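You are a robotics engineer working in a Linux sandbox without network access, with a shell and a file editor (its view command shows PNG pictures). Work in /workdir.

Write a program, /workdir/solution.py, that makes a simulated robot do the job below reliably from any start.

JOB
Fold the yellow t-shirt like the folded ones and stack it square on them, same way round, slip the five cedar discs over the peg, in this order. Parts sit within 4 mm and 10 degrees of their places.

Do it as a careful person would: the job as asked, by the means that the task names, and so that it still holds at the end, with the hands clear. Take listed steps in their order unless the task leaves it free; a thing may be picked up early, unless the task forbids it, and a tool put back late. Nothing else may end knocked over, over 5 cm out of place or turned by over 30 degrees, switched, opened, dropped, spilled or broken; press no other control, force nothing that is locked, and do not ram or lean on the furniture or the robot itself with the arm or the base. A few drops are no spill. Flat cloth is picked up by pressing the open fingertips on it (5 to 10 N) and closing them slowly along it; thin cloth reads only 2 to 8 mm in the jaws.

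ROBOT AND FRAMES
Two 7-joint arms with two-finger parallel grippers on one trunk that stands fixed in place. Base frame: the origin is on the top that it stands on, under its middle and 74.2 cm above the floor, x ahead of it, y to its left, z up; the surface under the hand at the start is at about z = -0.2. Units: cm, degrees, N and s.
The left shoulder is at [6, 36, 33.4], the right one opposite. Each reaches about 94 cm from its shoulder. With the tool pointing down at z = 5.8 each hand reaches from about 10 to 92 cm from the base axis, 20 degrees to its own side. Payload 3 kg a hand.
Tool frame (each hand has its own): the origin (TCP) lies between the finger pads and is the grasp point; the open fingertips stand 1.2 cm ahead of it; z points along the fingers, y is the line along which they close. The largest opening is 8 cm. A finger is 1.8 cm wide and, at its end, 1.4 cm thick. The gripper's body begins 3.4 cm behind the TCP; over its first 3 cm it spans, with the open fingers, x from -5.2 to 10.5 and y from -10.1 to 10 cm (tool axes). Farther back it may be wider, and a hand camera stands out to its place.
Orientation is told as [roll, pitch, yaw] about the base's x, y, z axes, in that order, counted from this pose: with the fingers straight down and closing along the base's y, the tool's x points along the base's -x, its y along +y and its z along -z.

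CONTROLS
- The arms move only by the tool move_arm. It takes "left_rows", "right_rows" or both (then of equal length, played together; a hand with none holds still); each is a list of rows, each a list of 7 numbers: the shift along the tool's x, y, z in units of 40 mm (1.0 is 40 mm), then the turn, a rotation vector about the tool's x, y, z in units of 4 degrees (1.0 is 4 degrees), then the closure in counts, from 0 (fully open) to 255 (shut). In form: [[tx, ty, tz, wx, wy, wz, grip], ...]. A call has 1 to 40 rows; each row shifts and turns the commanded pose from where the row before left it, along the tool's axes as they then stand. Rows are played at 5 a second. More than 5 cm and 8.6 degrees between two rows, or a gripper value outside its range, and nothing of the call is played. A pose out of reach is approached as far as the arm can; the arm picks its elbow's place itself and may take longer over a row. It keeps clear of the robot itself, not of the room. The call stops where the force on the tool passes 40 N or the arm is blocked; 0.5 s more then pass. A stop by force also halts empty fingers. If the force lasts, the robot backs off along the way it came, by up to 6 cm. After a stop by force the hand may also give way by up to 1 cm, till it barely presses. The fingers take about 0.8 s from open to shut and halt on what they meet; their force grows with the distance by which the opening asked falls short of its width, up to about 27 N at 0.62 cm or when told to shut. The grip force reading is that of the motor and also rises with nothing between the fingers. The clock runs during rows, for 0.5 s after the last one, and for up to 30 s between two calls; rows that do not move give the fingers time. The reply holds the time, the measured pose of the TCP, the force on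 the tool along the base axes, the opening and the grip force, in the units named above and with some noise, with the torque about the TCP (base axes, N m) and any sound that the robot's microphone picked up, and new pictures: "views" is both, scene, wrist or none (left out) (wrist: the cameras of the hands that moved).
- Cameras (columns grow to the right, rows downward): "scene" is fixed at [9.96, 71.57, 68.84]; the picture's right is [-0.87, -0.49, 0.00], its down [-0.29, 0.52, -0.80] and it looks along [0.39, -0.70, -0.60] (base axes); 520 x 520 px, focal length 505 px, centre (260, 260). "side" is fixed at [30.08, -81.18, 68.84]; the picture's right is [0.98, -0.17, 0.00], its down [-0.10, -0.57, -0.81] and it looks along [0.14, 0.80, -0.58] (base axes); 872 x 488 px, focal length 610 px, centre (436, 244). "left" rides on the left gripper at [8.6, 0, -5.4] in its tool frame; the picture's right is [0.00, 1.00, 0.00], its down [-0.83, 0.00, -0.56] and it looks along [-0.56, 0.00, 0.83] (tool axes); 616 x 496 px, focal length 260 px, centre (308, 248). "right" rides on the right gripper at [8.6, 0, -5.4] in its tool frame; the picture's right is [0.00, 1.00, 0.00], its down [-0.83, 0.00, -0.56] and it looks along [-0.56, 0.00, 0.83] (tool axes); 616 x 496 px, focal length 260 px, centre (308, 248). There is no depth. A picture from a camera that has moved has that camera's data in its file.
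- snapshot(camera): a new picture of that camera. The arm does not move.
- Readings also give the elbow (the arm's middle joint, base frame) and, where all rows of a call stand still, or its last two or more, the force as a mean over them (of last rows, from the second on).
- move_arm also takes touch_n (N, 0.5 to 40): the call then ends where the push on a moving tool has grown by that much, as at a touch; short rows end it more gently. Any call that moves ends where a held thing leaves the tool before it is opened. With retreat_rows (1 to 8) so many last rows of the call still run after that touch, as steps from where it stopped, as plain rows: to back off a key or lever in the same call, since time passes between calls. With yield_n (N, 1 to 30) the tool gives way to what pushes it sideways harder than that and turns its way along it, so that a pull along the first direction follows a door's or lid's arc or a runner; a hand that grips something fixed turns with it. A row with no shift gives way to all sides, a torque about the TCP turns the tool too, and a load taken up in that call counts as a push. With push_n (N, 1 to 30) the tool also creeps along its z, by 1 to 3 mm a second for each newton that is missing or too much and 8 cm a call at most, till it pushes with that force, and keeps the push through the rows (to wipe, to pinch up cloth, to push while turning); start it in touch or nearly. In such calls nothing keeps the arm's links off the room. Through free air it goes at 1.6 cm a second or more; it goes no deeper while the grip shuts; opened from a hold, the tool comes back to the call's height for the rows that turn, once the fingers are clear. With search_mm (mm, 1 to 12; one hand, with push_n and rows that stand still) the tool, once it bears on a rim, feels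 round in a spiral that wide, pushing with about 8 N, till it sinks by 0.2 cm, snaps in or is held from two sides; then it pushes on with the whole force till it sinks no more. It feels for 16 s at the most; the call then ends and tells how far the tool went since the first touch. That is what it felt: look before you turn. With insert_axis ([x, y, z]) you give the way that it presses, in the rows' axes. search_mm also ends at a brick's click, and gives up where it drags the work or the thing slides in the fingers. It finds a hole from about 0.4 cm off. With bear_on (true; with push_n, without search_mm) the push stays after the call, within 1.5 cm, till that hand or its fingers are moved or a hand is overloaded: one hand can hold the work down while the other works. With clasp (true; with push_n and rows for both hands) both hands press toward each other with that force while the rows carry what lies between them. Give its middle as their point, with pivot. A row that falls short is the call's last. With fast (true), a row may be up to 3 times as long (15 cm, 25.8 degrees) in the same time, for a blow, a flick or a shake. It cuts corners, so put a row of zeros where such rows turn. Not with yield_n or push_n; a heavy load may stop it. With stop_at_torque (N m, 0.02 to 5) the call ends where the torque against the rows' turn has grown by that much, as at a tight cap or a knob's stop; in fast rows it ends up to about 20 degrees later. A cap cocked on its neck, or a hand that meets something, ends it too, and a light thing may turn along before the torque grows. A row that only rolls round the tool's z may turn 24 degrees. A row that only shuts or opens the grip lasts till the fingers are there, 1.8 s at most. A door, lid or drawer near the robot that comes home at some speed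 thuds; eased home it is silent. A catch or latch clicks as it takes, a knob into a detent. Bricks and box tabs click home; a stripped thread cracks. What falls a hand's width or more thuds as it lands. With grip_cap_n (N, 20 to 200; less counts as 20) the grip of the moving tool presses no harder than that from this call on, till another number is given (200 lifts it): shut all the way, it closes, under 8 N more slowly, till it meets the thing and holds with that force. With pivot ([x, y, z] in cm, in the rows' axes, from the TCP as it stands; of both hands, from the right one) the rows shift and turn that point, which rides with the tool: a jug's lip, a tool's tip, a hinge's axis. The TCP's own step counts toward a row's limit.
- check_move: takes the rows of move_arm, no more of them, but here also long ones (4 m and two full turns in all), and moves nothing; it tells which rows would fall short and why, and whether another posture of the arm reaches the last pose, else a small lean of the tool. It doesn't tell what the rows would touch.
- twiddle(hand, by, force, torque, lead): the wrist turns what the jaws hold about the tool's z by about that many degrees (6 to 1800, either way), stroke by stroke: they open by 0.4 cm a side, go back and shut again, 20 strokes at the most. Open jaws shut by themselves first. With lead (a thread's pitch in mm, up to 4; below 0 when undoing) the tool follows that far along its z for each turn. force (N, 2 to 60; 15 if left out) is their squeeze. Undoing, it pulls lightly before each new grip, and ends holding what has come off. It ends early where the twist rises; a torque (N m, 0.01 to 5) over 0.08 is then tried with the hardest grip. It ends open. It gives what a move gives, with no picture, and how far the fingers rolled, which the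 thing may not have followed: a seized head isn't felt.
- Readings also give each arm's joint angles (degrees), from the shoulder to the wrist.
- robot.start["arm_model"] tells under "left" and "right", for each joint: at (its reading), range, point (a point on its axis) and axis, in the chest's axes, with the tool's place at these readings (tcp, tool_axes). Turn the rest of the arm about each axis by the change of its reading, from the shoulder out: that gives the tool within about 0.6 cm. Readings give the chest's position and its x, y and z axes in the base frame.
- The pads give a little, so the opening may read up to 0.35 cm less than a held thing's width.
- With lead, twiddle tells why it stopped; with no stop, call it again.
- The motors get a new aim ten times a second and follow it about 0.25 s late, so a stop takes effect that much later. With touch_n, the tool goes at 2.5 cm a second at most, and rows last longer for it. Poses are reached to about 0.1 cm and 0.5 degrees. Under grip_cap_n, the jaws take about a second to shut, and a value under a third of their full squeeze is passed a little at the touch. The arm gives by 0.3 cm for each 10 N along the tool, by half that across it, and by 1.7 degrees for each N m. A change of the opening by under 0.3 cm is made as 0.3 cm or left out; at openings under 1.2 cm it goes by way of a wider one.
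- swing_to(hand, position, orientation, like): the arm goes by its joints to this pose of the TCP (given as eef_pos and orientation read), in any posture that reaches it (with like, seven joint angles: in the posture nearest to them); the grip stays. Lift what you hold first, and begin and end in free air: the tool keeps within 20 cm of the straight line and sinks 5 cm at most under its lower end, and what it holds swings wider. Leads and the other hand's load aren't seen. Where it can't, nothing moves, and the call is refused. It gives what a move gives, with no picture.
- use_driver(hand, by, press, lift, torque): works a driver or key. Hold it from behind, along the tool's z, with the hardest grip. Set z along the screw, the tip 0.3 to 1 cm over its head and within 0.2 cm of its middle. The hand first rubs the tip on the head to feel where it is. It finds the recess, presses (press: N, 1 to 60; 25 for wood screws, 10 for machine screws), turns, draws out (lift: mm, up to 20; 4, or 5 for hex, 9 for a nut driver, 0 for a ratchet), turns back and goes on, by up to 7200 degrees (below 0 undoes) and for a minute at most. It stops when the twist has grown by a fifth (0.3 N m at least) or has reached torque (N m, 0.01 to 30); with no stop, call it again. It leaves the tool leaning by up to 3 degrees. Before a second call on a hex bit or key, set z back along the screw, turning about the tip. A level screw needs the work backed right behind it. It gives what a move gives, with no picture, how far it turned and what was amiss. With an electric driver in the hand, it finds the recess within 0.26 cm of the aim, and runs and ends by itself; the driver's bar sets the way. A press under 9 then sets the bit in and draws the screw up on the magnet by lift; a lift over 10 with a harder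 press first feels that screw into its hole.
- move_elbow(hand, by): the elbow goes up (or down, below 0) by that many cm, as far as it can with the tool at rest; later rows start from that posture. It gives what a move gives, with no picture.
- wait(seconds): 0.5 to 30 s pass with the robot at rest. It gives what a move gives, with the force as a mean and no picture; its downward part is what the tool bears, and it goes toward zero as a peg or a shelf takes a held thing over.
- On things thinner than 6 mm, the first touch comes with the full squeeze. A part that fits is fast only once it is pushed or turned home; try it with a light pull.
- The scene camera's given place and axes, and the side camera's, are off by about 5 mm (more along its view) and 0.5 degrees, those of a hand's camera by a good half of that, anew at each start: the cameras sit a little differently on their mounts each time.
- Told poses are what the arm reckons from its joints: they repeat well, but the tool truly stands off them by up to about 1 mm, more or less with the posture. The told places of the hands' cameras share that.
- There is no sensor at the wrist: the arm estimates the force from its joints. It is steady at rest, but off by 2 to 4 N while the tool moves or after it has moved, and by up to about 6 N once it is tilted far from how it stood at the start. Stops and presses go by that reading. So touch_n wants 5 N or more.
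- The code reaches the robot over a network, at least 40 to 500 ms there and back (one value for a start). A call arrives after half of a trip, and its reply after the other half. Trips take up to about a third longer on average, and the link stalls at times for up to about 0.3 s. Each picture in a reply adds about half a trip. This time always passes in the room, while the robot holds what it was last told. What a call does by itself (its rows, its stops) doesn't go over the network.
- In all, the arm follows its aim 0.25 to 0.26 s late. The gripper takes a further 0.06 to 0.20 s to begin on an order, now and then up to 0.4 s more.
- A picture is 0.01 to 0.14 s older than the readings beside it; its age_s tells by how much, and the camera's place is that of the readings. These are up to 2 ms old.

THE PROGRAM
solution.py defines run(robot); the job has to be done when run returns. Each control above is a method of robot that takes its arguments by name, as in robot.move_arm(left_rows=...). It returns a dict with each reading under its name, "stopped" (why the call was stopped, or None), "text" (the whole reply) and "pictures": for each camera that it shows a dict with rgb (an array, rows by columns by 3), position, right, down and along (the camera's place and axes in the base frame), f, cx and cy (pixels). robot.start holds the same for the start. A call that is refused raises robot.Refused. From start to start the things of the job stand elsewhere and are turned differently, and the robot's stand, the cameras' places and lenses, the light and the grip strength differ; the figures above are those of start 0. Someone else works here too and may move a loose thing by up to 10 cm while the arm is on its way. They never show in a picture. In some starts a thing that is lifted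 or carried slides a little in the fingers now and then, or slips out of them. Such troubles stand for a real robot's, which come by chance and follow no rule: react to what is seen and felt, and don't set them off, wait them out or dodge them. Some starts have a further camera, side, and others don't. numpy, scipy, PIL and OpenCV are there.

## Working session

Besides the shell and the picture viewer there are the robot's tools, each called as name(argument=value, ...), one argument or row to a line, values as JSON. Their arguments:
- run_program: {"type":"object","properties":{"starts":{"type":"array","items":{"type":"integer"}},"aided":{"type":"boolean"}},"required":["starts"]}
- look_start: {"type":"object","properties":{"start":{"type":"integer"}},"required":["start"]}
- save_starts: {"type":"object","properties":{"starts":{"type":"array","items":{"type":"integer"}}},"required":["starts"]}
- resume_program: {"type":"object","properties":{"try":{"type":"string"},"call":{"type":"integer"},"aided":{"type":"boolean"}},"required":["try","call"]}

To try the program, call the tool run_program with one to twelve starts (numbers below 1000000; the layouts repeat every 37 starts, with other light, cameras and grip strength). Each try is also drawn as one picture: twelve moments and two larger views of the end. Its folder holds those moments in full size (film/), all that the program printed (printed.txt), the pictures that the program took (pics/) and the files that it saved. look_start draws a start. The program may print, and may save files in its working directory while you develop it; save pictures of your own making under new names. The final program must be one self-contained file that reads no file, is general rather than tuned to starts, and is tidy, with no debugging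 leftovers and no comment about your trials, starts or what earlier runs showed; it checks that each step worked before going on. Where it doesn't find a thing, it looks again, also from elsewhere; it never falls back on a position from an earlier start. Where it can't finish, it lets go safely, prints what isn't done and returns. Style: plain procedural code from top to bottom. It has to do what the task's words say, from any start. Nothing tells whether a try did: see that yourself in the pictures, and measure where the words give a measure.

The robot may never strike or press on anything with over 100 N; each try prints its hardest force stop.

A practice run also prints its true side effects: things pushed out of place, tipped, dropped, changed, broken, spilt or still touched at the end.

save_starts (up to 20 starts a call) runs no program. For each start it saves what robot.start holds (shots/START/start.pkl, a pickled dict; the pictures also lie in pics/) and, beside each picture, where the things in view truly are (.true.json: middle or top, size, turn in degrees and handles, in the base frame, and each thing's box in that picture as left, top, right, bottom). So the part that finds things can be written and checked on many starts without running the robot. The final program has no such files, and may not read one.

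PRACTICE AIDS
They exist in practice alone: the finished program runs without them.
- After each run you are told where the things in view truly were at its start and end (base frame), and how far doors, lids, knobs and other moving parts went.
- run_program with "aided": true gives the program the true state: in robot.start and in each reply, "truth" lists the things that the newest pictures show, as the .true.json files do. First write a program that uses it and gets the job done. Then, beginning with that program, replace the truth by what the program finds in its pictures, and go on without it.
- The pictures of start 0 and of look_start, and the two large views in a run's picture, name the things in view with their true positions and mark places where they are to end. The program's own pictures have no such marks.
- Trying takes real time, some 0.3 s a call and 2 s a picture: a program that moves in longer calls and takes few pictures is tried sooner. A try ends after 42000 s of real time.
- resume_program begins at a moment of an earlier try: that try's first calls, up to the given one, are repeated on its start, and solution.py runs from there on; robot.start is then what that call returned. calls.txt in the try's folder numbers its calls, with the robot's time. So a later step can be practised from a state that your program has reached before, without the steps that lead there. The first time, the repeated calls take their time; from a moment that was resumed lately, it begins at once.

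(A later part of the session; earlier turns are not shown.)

run_program(
  starts=[407,413,416,420,421,424,431,435,436,439,409,428],
  aided=true,
)

```text
start 407: the program ran to its end; ended at 373 s after 143 calls; force stops 0; side effects: none; picture: runs/024_start407/film.png
truly, at the start (base frame, cm): yellow t-shirt middle [60.0, -36.0, 2.5], its own corners (two of the hem, then the upper outer ends) [[56.8, -37.1, 0.3], [59.3, -37.8, -0.4], [65.7, -44.7, -0.4], [57.5, -26.0, -0.4]], the middle of its top edge [64.4, -34.4, -0.4], 21% lying open; cedar disc middle [30.3, -2.8, 0.9], turned 84.0 degrees; cedar disc middle [28.7, 7.2, 1.1], turned 96.0 degrees; cedar disc middle [28.0, 13.8, 1.1], turned 96.0 degrees; cedar disc middle [27.4, 20.4, 1.1], turned 96.0 degrees; cedar disc middle [22.7, 29.6, 0.8], turned 67.0 degrees; folded green t-shirt middle [55.0, 21.5, 3.4], turned 97.0 degrees; folded blue t-shirt middle [55.0, 22.4, 1.3], turned 94.0 degrees; washing board middle [50.8, 21.6, 4.3], turned 96.0 degrees; orange towel middle [59.0, 49.4, 2.0], its own corners [[58.5, 57.5, 0.0], [49.4, 46.6, 0.9], [68.5, 45.3, -0.2], [55.1, 55.1, 4.8]], 24% lying open; cedar board middle [28.0, 13.8, -0.1], turned 96.0 degrees
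truly, at the end (base frame, cm): yellow t-shirt middle [56.1, 21.7, 6.1], its own corners (two of the hem, then the upper outer ends) [[50.1, 15.6, 4.9], [49.9, 24.9, 5.7], [52.1, 23.2, 4.5], [49.2, 21.6, 5.4]], the middle of its top edge [44.6, 20.2, 4.6], 29% lying open; cedar disc middle [29.4, -3.0, 0.8], turned 70.0 degrees; cedar disc middle [28.7, 7.2, 1.1], turned 96.0 degrees; cedar disc middle [28.0, 13.8, 1.1], turned 96.0 degrees; cedar disc middle [27.4, 20.4, 1.1], turned 96.0 degrees; cedar disc middle [22.7, 29.6, 0.8], turned 67.0 degrees; folded green t-shirt middle [55.0, 21.5, 3.4], turned 97.0 degrees; folded blue t-shirt middle [55.0, 22.4, 1.3], turned 94.0 degrees; washing board middle [50.8, 21.6, 4.3], turned 96.0 degrees; orange towel middle [59.0, 49.4, 2.0], its own corners [[58.5, 57.5, 0.0], [49.4, 46.6, 0.9], [68.5, 45.3, -0.2], [55.1, 55.1, 4.8]], 24% lying open

start 413: the program ran to its end; ended at 658 s after 248 calls; force stops 0; side effects: none; picture: runs/024_start413/film.png
truly, at the start (base frame, cm): yellow t-shirt middle [35.0, -57.4, 2.7], its own corners (two of the hem, then the upper outer ends) [[31.6, -57.5, 0.4], [33.8, -58.9, -0.3], [37.8, -67.4, -0.3], [35.5, -47.1, -0.2]], the middle of its top edge [39.7, -57.2, -0.2], 22% lying open; cedar disc middle [11.7, -15.9, 1.2], turned 86.0 degrees; cedar disc middle [12.2, -9.3, 1.2], turned 86.0 degrees; cedar disc middle [12.7, -2.7, 1.2], turned 86.0 degrees; cedar disc middle [13.2, 3.9, 1.2], turned 86.0 degrees; cedar disc middle [13.6, 10.5, 1.2], turned 86.0 degrees; folded green t-shirt middle [40.7, 0.0, 3.5], turned 87.0 degrees; folded blue t-shirt middle [40.9, 0.8, 1.4], turned 85.0 degrees; washing board middle [36.7, 0.8, 4.4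], turned 86.0 degrees; orange towel middle [49.5, 26.8, 2.1], its own corners [[50.4, 34.8, 0.1], [39.6, 25.6, 1.1], [58.1, 21.1, -0.1], [46.5, 33.1, 5.0]], 24% lying open
truly, at the end (base frame, cm): yellow t-shirt middle [40.9, -46.6, 0.2], its own corners (two of the hem, then the upper outer ends) [[31.5, -49.1, -0.2], [49.5, -72.1, 0.1], [21.2, -58.7, 0.3], [51.7, -21.8, 1.3]], the middle of its top edge [30.4, -34.4, -0.2], 64% lying open; cedar disc middle [11.7, -15.9, 1.2], turned 86.0 degrees; cedar disc middle [12.2, -9.3, 1.2], turned 86.0 degrees; cedar disc middle [12.7, -2.7, 1.2], turned 86.0 degrees; cedar disc middle [13.2, 3.9, 1.2], turned 86.0 degrees; cedar disc middle [13.6, 10.5, 1.2], turned 86.0 degrees; folded green t-shirt middle [40.7, 0.0, 3.5], turned 87.0 degrees; folded blue t-shirt middle [40.9, 0.8, 1.4], turned 85.0 degrees; washing board middle [36.7, 0.8, 4.4], turned 86.0 degrees; slate holder middle [42.2, -55.3, -15.1], turned -94.0 degrees
  return _methods._mean(a, axis=axis, dtype=dtype,
  ret = ret.dtype.type(ret / rcount)
Not done: the shirt isn't folded and stacked, and the discs aren't on the peg.

start 416: the program ran to its end; ended at 429 s after 140 calls; force stops 0; side effects: none; picture: runs/024_start416/film.png
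truly, at the start (base frame, cm): yellow t-shirt middle [36.7, -63.5, 2.8], its own corners (two of the hem, then the upper outer ends) [[33.4, -64.3, 0.5], [35.9, -65.2, -0.2], [41.6, -72.7, -0.2], [35.0, -53.3, -0.1]], the middle of its top edge [41.2, -62.2, -0.1], 21% lying open; cedar disc middle [6.8, -15.6, 1.1], turned 154.0 degrees; cedar disc middle [12.0, -9.1, 1.3], turned 40.0 degrees; cedar disc middle [11.4, -2.9, 1.3], turned 85.0 degrees; cedar disc middle [13.8, -15.9, 1.1], turned 76.0 degrees; cedar disc middle [9.3, 12.1, 1.0], turned 129.0 degrees; folded green t-shirt middle [39.0, -2.6, 3.6], turned 85.0 degrees; folded blue t-shirt middle [39.2, -1.7, 1.5], turned 83.0 degrees; washing board middle [35.0, -1.7, 4.5], turned 84.0 degrees; orange towel middle [48.5, 24.0, 2.2], its own corners [[49.7, 31.9, 0.2], [38.6, 23.1, 1.2], [57.0, 18.1, 0.0], [45.8, 30.3, 5.1]], 24% lying open
truly, at the end (base frame, cm): yellow t-shirt middle [29.9, -45.6, 0.1], its own corners (two of the hem, then the upper outer ends) [[48.9, -65.1, -0.1], [52.4, -32.9, 0.8], [21.0, -20.1, 0.1], [20.2, -68.1, 0.3]], the middle of its top edge [27.0, -44.1, 0.3], 77% lying open; cedar disc middle [6.8, -15.6, 1.1], turned 154.0 degrees; cedar disc middle [12.0, -9.1, 1.3], turned 40.0 degrees; cedar disc middle [11.4, -2.9, 1.3], turned 85.0 degrees; cedar disc middle [13.8, -15.9, 1.1], turned 76.0 degrees; cedar disc middle [9.3, 12.1, 1.0], turned 129.0 degrees; cedar board middle [11.4, -2.9, 0.1], turned 85.0 degrees; washing board middle [35.0, -1.7, 4.5], turned 84.0 degrees; folded green t-shirt middle [39.0, -2.6, 3.6], turned 85.0 degrees; folded blue t-shirt middle [39.2, -1.7, 1.5], turned 83.0 degrees
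Not done: the shirt isn't folded and stacked, and the discs aren't on the peg.

start 420: the program ran to its end; ended at 441 s after 148 calls; force stops 0; side effects: none; picture: runs/024_start420/film.png
truly, at the start (base frame, cm): yellow t-shirt middle [37.9, -43.0, 2.3], its own corners (two of the hem, then the upper outer ends) [[34.5, -43.0, 0.1], [36.7, -44.5, -0.6], [40.5, -53.1, -0.6], [38.7, -32.7, -0.6]], the middle of its top edge [42.6, -42.9, -0.6], 21% lying open; cedar disc middle [14.6, -7.1, 0.7], turned -147.0 degrees; cedar disc middle [10.9, -0.1, 0.9], turned 93.0 degrees; cedar disc middle [7.9, 6.9, 0.9], turned 120.0 degrees; cedar disc middle [10.2, 13.1, 0.9], turned 93.0 degrees; cedar disc middle [7.9, 19.8, 0.9], turned -133.0 degrees; folded green t-shirt middle [37.8, 13.0, 3.2], turned 94.0 degrees; folded blue t-shirt middle [37.8, 13.8, 1.1], turned 92.0 degrees; washing board middle [33.7, 13.3, 4.1], turned 93.0 degrees
truly, at the end (base frame, cm): yellow t-shirt middle [41.4, -16.9, -0.1], its own corners (two of the hem, then the upper outer ends) [[47.2, -40.1, -0.6], [58.7, -27.3, -3.2], [53.7, 1.0, 0.3], [35.3, -6.5, -0.6]], the middle of its top edge [28.2, -3.1, -0.6], 72% lying open; cedar disc middle [14.6, -7.1, 0.7], turned -147.0 degrees; cedar disc middle [10.9, -0.1, 0.9], turned 93.0 degrees; cedar disc middle [7.9, 6.9, 0.9], turned 120.0 degrees; cedar disc middle [10.2, 13.1, 0.9], turned 93.0 degrees; cedar disc middle [7.9, 19.8, 0.9], turned -133.0 degrees; folded green t-shirt middle [37.7, 12.7, 3.2], turned 93.0 degrees; folded blue t-shirt middle [37.8, 13.7, 1.1], turned 91.0 degrees; washing board middle [33.7, 13.1, 4.1], turned 93.0 degrees; cedar board middle [10.5, 6.5,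 -0.3], turned 93.0 degrees; orange towel middle [43.1, 40.7, 1.8], its own corners [[43.0, 48.7, -0.2], [33.4, 38.3, 0.7], [52.4, 36.2, -0.4], [39.4, 46.5, 4.6]], 24% lying open
Not done: the shirt isn't folded and stacked, and the discs aren't on the peg.

start 421: the program ran to its end; ended at 333 s after 137 calls; force stops 1, the hardest at 40 N; side effects: none; picture: runs/024_start421/film.png
truly, at the start (base frame, cm): yellow t-shirt middle [63.8, -30.7, 2.9], its own corners (two of the hem, then the upper outer ends) [[61.8, -33.4, 0.6], [64.3, -32.5, -0.1], [73.5, -34.5, -0.1], [56.0, -23.9, 0.0]], the middle of its top edge [66.5, -26.8, 0.0], 21% lying open; cedar disc middle [15.6, -6.0, 1.4], turned -133.0 degrees; cedar disc middle [12.3, -0.9, 1.4], turned -121.0 degrees; cedar disc middle [11.1, 5.0, 1.4], turned 121.0 degrees; cedar disc middle [7.7, 10.7, 1.4], turned 121.0 degrees; cedar disc middle [3.5, 14.5, 1.4], turned -155.0 degrees; folded green t-shirt middle [32.2, 23.5, 3.7], turned 122.0 degrees; folded blue t-shirt middle [31.9, 24.2, 1.6], turned 119.0 degrees
truly, at the end (base frame, cm): yellow t-shirt middle [32.0, 24.6, 6.2], its own corners (two of the hem, then the upper outer ends) [[27.0, 17.0, 5.0], [23.9, 27.0, 5.0], [24.8, 20.4, 5.0], [26.6, 24.9, 6.4]], the middle of its top edge [22.5, 16.1, 4.8], 31% lying open; cedar disc middle [15.5, -7.4, 1.4], turned -133.0 degrees; cedar disc middle [12.2, -2.2, 1.4], turned -121.0 degrees; cedar disc middle [10.9, 3.8, 1.4], turned 122.0 degrees; cedar disc middle [7.5, 9.4, 1.4], turned 122.0 degrees; cedar disc middle [3.1, 13.1, 1.4], turned -154.0 degrees; folded green t-shirt middle [32.2, 23.5, 3.7], turned 122.0 degrees; folded blue t-shirt middle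 [31.9, 24.2, 1.6], turned 119.0 degrees; washing board middle [28.5, 21.8, 4.6], turned 121.0 degrees; orange towel middle [24.1, 50.4, 2.3], its own corners [[20.2, 57.5, 0.3], [16.6, 43.8, 1.3], [34.4, 50.7, 0.1], [18.1, 53.9, 5.2]], 24% lying open

start 424: the program ran to its end; ended at 372 s after 145 calls; force stops 0; side effects: none; picture: runs/024_start424/film.png
truly, at the start (base frame, cm): yellow t-shirt middle [50.1, -37.2, 2.4], its own corners (two of the hem, then the upper outer ends) [[46.7, -37.3, 0.2], [48.9, -38.8, -0.5], [52.7, -47.3, -0.5], [50.8, -26.9, -0.5]], the middle of its top edge [54.8, -37.1, -0.4], 22% lying open; cedar disc middle [30.2, 9.8, 1.0], turned 78.0 degrees; cedar disc middle [31.6, 16.3, 1.0], turned 78.0 degrees; cedar disc middle [33.0, 22.7, 1.0], turned 78.0 degrees; cedar disc middle [34.4, 29.2, 1.0], turned 78.0 degrees; cedar disc middle [35.8, 35.6, 1.0], turned 78.0 degrees; folded green t-shirt middle [61.0, 21.7, 3.3], turned 79.0 degrees; washing board middle [57.1, 23.1, 4.2], turned 78.0 degrees; folded blue t-shirt middle [61.3, 22.5, 1.2], turned 76.0 degrees; cedar board middle [33.0, 22.7, -0.2], turned 78.0 degrees; orange towel middle [73.5, 47.0, 1.9], its own corners [[75.5, 54.8, -0.1], [63.5, 47.3, 0.9], [81.2, 40.2, -0.3], [71.5, 53.7, 4.7]], 24% lying open
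truly, at the end (base frame, cm): yellow t-shirt middle [42.9, -14.6, 0.0], its own corners (two of the hem, then the upper outer ends) [[52.7, -15.8, 0.0], [38.1, -41.8, 1.3], [64.1, -22.4, 0.0], [27.7, 5.5, 0.4]], the middle of its top edge [51.0, 0.1, -0.4], 63% lying open; cedar disc middle [30.2, 9.8, 1.0], turned 78.0 degrees; cedar disc middle [31.6, 16.3, 1.0], turned 78.0 degrees; cedar disc middle [33.0, 22.7, 1.0], turned 78.0 degrees; cedar disc middle [34.4, 29.2, 1.0], turned 78.0 degrees; cedar disc middle [35.8, 35.6, 1.0], turned 78.0 degrees; cedar board middle [33.0, 22.7, -0.2], turned 78.0 degrees; washing board middle [57.1, 23.1, 4.2], turned 78.0 degrees; folded green t-shirt middle [61.0, 21.7, 3.3], turned 79.0 degrees; folded blue t-shirt middle [61.3, 22.5, 1.2], turned 76.0 degrees
Not done: the shirt isn't folded and stacked, and the discs aren't on the peg.

start 431: the program ran to its end; ended at 467 s after 188 calls; force stops 1, the hardest at 42 N; side effects: none; picture: runs/024_start431/film.png
truly, at the start (base frame, cm): yellow t-shirt middle [39.7, -71.0, 3.0], its own corners (two of the hem, then the upper outer ends) [[36.4, -71.6, 0.8], [38.8, -72.7, 0.1], [44.1, -80.4, 0.1], [38.7, -60.7, 0.2]], the middle of its top edge [44.3, -70.0, 0.2], 22% lying open; cedar disc middle [20.4, -20.0, 1.6], turned 75.0 degrees; cedar disc middle [22.1, -13.6, 1.6], turned 75.0 degrees; cedar disc middle [20.2, -5.6, 1.3], turned 142.0 degrees; cedar disc middle [25.5, -0.8, 1.6], turned 75.0 degrees; cedar disc middle [27.6, 9.2, 1.4], turned 88.0 degrees; folded green t-shirt middle [51.8, -9.5, 3.9], turned 76.0 degrees; folded blue t-shirt middle [52.1, -8.7, 1.8], turned 74.0 degrees; washing board middle [47.9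, -7.9, 4.8], turned 75.0 degrees; orange towel middle [65.4, 15.2, 2.5], its own corners [[67.8, 22.9, 0.5], [55.4, 15.9, 1.5], [72.8, 8.0, 0.3], [63.7, 21.9, 5.3]], 24% lying open; cedar board middle [23.8, -7.2, 0.4], turned 75.0 degrees
truly, at the end (base frame, cm): yellow t-shirt middle [31.9, -46.0, 0.5], its own corners (two of the hem, then the upper outer ends) [[42.1, -69.5, 0.2], [54.4, -41.3, 0.2], [28.0, -18.9, 1.4], [23.2, -65.6, 0.2]], the middle of its top edge [35.6, -42.8, 0.2], 69% lying open; cedar disc middle [20.4, -20.0, 1.6], turned 75.0 degrees; cedar disc middle [22.1, -13.6, 1.6], turned 75.0 degrees; cedar disc middle [20.2, -5.6, 1.3], turned 142.0 degrees; cedar disc middle [25.5, -0.8, 1.6], turned 75.0 degrees; cedar disc middle [27.6, 9.2, 1.4], turned 88.0 degrees; cedar board middle [23.8, -7.2, 0.4], turned 75.0 degrees; washing board middle [47.9, -7.9, 4.8], turned 75.0 degrees; folded green t-shirt middle [51.8, -9.5, 3.9], turned 76.0 degrees; folded blue t-shirt middle [52.1, -8.7, 1.8], turned 74.0 degrees; slate holder middle [42.8, -64.0, -14.8], turned -105.0 degrees
Not done: the shirt isn't folded and stacked, and the discs aren't on the peg.

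start 435: the program ran to its end; ended at 459 s after 158 calls; force stops 0; side effects: none; picture: runs/024_start435/film.png
truly, at the start (base frame, cm): yellow t-shirt middle [38.6, -65.0, 2.6], its own corners (two of the hem, then the upper outer ends) [[35.2, -65.6, 0.4], [37.7, -66.7, -0.3], [42.9, -74.5, -0.3], [37.5, -54.7, -0.2]], the middle of its top edge [43.2, -64.0, -0.2], 21% lying open; cedar disc middle [13.7, -15.6, 1.2], turned 79.0 degrees; cedar disc middle [15.0, -9.1, 1.2], turned 79.0 degrees; cedar disc middle [16.9, -1.5, 1.2], turned 9.0 degrees; cedar disc middle [20.2, 3.8, 1.2], turned -19.0 degrees; cedar disc middle [18.7, 10.3, 1.2], turned 79.0 degrees; folded green t-shirt middle [44.2, -2.9, 3.5], turned 80.0 degrees; folded blue t-shirt middle [44.5, -2.1, 1.4], turned 78.0 degrees; washing board middle [40.3, -1.7, 4.4], turned 79.0 degrees; orange towel middle [56.1, 22.6, 2.1], its own corners [[57.9, 30.5, 0.1], [46.1, 22.7, 1.1], [64.0, 16.0, -0.1], [53.9, 29.2, 4.9]], 24% lying open
truly, at the end (base frame, cm): yellow t-shirt middle [29.9, -36.0, 0.1], its own corners (two of the hem, then the upper outer ends) [[11.0, -55.6, 0.3], [39.4, -59.4, 0.5], [53.9, -26.9, 0.4], [28.2, -27.6, 0.6]], the middle of its top edge [30.4, -16.5, -0.2], 80% lying open; cedar disc middle [12.9, -14.7, 1.2], turned 108.0 degrees; cedar disc middle [14.8, -8.8, 1.2], turned 79.0 degrees; cedar disc middle [16.8, -1.2, 1.2], turned 9.0 degrees; cedar disc middle [20.1, 4.1, 1.2], turned -19.0 degrees; cedar disc middle [18.7, 10.6, 1.2], turned 79.0 degrees; cedar board middle [16.1, -2.3, 0.0], turned 79.0 degrees; washing board middle [40.3, -1.7, 4.4], turned 79.0 degrees; folded green t-shirt middle [44.2, -2.9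, 3.5], turned 80.0 degrees; folded blue t-shirt middle [44.5, -2.1, 1.4], turned 78.0 degrees; slate holder middle [39.2, -58.0, -15.2], turned -101.0 degrees
Not done: the shirt isn't folded and stacked, and the discs aren't on the peg.

start 436: the program ran to its end; ended at 516 s after 198 calls; force stops 1, the hardest at 45 N; side effects: none; picture: runs/024_start436/film.png
truly, at the start (base frame, cm): yellow t-shirt middle [26.1, -35.5, 2.4], its own corners (two of the hem, then the upper outer ends) [[22.8, -34.6, 0.2], [24.5, -36.6, -0.5], [25.8, -45.9, -0.5], [29.7, -25.8, -0.5]], the middle of its top edge [30.6, -36.6, -0.5], 21% lying open; cedar disc middle [21.1, 11.8, 1.0], turned -153.0 degrees; cedar disc middle [28.6, 17.3, 1.0], turned -179.0 degrees; cedar disc middle [27.6, 27.6, 0.7], turned -45.0 degrees; cedar disc middle [35.3, 30.2, 1.0], turned -71.0 degrees; cedar disc middle [37.7, 37.9, 0.8], turned 153.0 degrees; folded green t-shirt middle [55.9, 13.8, 3.3], turned 61.0 degrees; washing board middle [52.6, 16.3, 4.2], turned 60.0 degrees; folded blue t-shirt middle [56.4, 14.5, 1.2], turned 58.0 degrees; cedar board middle [29.6, 23.5, -0.2], turned 60.0 degrees; orange towel middle [75.6, 34.0, 1.8], its own corners [[80.0, 40.8, -0.2], [66.2, 37.3, 0.8], [80.9, 25.1, -0.4], [75.8, 40.9, 4.7]], 24% lying open
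truly, at the end (base frame, cm): yellow t-shirt middle [32.9, -17.5, -0.1], its own corners (two of the hem, then the upper outer ends) [[23.4, 6.2, 0.1], [9.4, -14.4, -0.3], [40.2, -29.1, 0.2], [51.8, -7.8, -0.5]], the middle of its top edge [43.9, -31.9, -0.5], 80% lying open; cedar disc middle [21.0, 11.5, 1.0], turned -154.0 degrees; cedar disc middle [28.6, 17.4, 1.0], turned -179.0 degrees; cedar disc middle [27.6, 27.6, 0.7], turned -45.0 degrees; cedar disc middle [35.3, 30.2, 1.0], turned -72.0 degrees; cedar disc middle [37.8, 37.9, 0.8], turned 153.0 degrees; slate holder middle [32.8, -36.3, -15.4], turned -120.0 degrees
Not done: the shirt isn't folded and stacked, and the discs aren't on the peg.

start 439: the program ran to its end; ended at 328 s after 124 calls; force stops 0; side effects: none; picture: runs/024_start439/film.png
truly, at the start (base frame, cm): yellow t-shirt middle [55.3, -56.3, 2.2], its own corners (two of the hem, then the upper outer ends) [[52.4, -58.1, -0.1], [55.0, -58.2, -0.8], [62.7, -63.6, -0.8], [50.6, -47.1, -0.7]], the middle of its top edge [59.2, -53.8, -0.7], 22% lying open; cedar disc middle [25.9, -19.7, 0.5], turned -82.0 degrees; cedar disc middle [29.3, -8.1, 0.7], turned 179.0 degrees; cedar disc middle [28.1, -3.0, 0.7], turned 88.0 degrees; cedar disc middle [25.1, 4.3, 0.6], turned 32.0 degrees; cedar disc middle [27.0, 11.8, 0.7], turned -178.0 degrees; folded green t-shirt middle [55.9, 0.8, 3.0], turned 89.0 degrees; folded blue t-shirt middle [56.0, 1.7, 0.9], turned 86.0 degrees; washing board middle [51.8, 1.5, 3.9], turned 88.0 degrees; cedar board middle [28.1, -3.0, -0.5], turned 88.0 degrees; orange towel middle [63.8, 27.9, 1.6], its own corners [[64.5, 35.9, -0.4], [53.9, 26.4, 0.6], [72.6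, 22.5, -0.6], [60.7, 34.1, 4.5]], 24% lying open
truly, at the end (base frame, cm): yellow t-shirt middle [57.4, -0.2, 5.9], its own corners (two of the hem, then the upper outer ends) [[47.2, -4.8, 4.6], [51.2, 3.3, 4.3], [51.7, -1.7, 7.4], [53.3, 1.9, 4.9]], the middle of its top edge [46.5, 0.2, 4.2], 28% lying open; cedar disc middle [24.0, -20.1, 0.4], turned -75.0 degrees; cedar disc middle [29.3, -8.1, 0.7], turned 179.0 degrees; cedar disc middle [28.1, -3.0, 0.7], turned 88.0 degrees; cedar disc middle [25.1, 4.3, 0.6], turned 32.0 degrees; cedar disc middle [27.0, 11.8, 0.7], turned -178.0 degrees; folded green t-shirt middle [55.9, 0.8, 3.0], turned 89.0 degrees; folded blue t-shirt middle [56.0, 1.7, 0.9], turned 86.0 degrees; washing board middle [51.8, 1.5, 3.9], turned 88.0 degrees; orange towel middle [63.8, 27.9, 1.6], its own corners [[64.5, 35.9, -0.4], [53.9, 26.4, 0.6], [72.6, 22.5, -0.6], [60.7, 34.1, 4.5]], 24% lying open

start 409: the program ran to its end; ended at 303 s after 118 calls; force stops 0; side effects: none; picture: runs/024_start409/film.png
truly, at the start (base frame, cm): yellow t-shirt middle [53.7, -46.2, 2.9], its own corners (two of the hem, then the upper outer ends) [[50.6, -47.4, 0.7], [53.2, -48.0, 0.0], [59.8, -54.6, 0.0], [50.6, -36.3, 0.0]], the middle of its top edge [58.0, -44.3, 0.1], 21% lying open; cedar disc middle [14.8, -10.4, 1.5], turned -159.0 degrees; cedar disc middle [16.1, -2.0, 1.5], turned 99.0 degrees; cedar disc middle [11.4, 4.9, 1.3], turned -139.0 degrees; cedar disc middle [14.0, 11.0, 1.5], turned 99.0 degrees; cedar disc middle [13.7, 20.1, 1.5], turned -64.0 degrees; folded green t-shirt middle [41.5, 13.7, 3.8], turned 100.0 degrees; folded blue t-shirt middle [41.5, 14.6, 1.7], turned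 98.0 degrees; washing board middle [37.4, 13.6, 4.7], turned 99.0 degrees
truly, at the end (base frame, cm): yellow t-shirt middle [42.2, 14.9, 6.8], its own corners (two of the hem, then the upper outer ends) [[36.3, 12.4, 5.0], [34.5, 17.7, 5.0], [37.5, 11.9, 6.3], [37.4, 14.2, 7.4]], the middle of its top edge [30.3, 12.7, 5.0], 26% lying open; cedar disc middle [14.8, -10.4, 1.5], turned -159.0 degrees; cedar disc middle [16.1, -2.0, 1.5], turned 99.0 degrees; cedar disc middle [11.4, 4.9, 1.3], turned -139.0 degrees; cedar disc middle [14.0, 11.0, 1.5], turned 99.0 degrees; cedar disc middle [13.7, 20.1, 1.5], turned -64.0 degrees; folded green t-shirt middle [41.5, 13.7, 3.8], turned 100.0 degrees; folded blue t-shirt middle [41.5, 14.6, 1.7], turned 98.0 degrees; washing board middle [37.4, 13.6, 4.7], turned 99.0 degrees; orange towel middle [44.0, 41.8, 2.4], its own corners [[43.1, 49.8, 0.4], [34.6, 38.4, 1.4], [53.7, 38.3, 0.2], [39.7, 47.3, 5.2]], 24% lying open

start 428: the program ran to its end; ended at 364 s after 143 calls; force stops 0; side effects: none; picture: runs/024_start428/film.png
truly, at the start (base frame, cm): yellow t-shirt middle [47.9, -42.9, 2.2], its own corners (two of the hem, then the upper outer ends) [[45.6, -45.4, 0.0], [48.2, -44.8, -0.7], [57.0, -47.9, -0.7], [40.9, -35.3, -0.7]], the middle of its top edge [51.0, -39.4, -0.7], 21% lying open; cedar disc middle [14.2, -15.5, 0.5], turned -65.0 degrees; cedar disc middle [20.5, -12.8, 0.6], turned -57.0 degrees; cedar disc middle [14.8, 1.2, 0.8], turned 99.0 degrees; cedar disc middle [13.8, 7.7, 0.8], turned 99.0 degrees; cedar disc middle [10.0, 14.1, 0.8], turned -167.0 degrees; folded green t-shirt middle [41.3, 10.5, 3.1], turned 100.0 degrees; folded blue t-shirt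 middle [41.2, 11.3, 1.0], turned 98.0 degrees; washing board middle [37.1, 10.3, 4.0], turned 99.0 degrees
truly, at the end (base frame, cm): yellow t-shirt middle [42.0, 11.6, 6.0], its own corners (two of the hem, then the upper outer ends) [[35.7, 5.4, 4.3], [31.0, 17.3, 4.7], [39.2, 7.5, 4.6], [36.7, 7.3, 6.6]], the middle of its top edge [30.9, 11.1, 4.3], 27% lying open; cedar disc middle [14.2, -15.5, 0.5], turned -65.0 degrees; cedar disc middle [20.5, -12.8, 0.6], turned -57.0 degrees; cedar disc middle [14.8, 1.2, 0.8], turned 99.0 degrees; cedar disc middle [13.8, 7.7, 0.8], turned 99.0 degrees; cedar disc middle [10.0, 14.1, 0.8], turned -167.0 degrees; folded green t-shirt middle [41.3, 10.5, 3.1], turned 100.0 degrees; folded blue t-shirt middle [41.2, 11.3, 1.0], turned 98.0 degrees; washing board middle [37.1, 10.3, 4.0], turned 99.0 degrees; orange towel middle [43.7, 38.5, 1.7], its own corners [[42.7, 46.5, -0.3], [34.3, 35.1, 0.6], [53.4, 35.0, -0.5], [39.4, 44.0, 4.5]], 24% lying open
```

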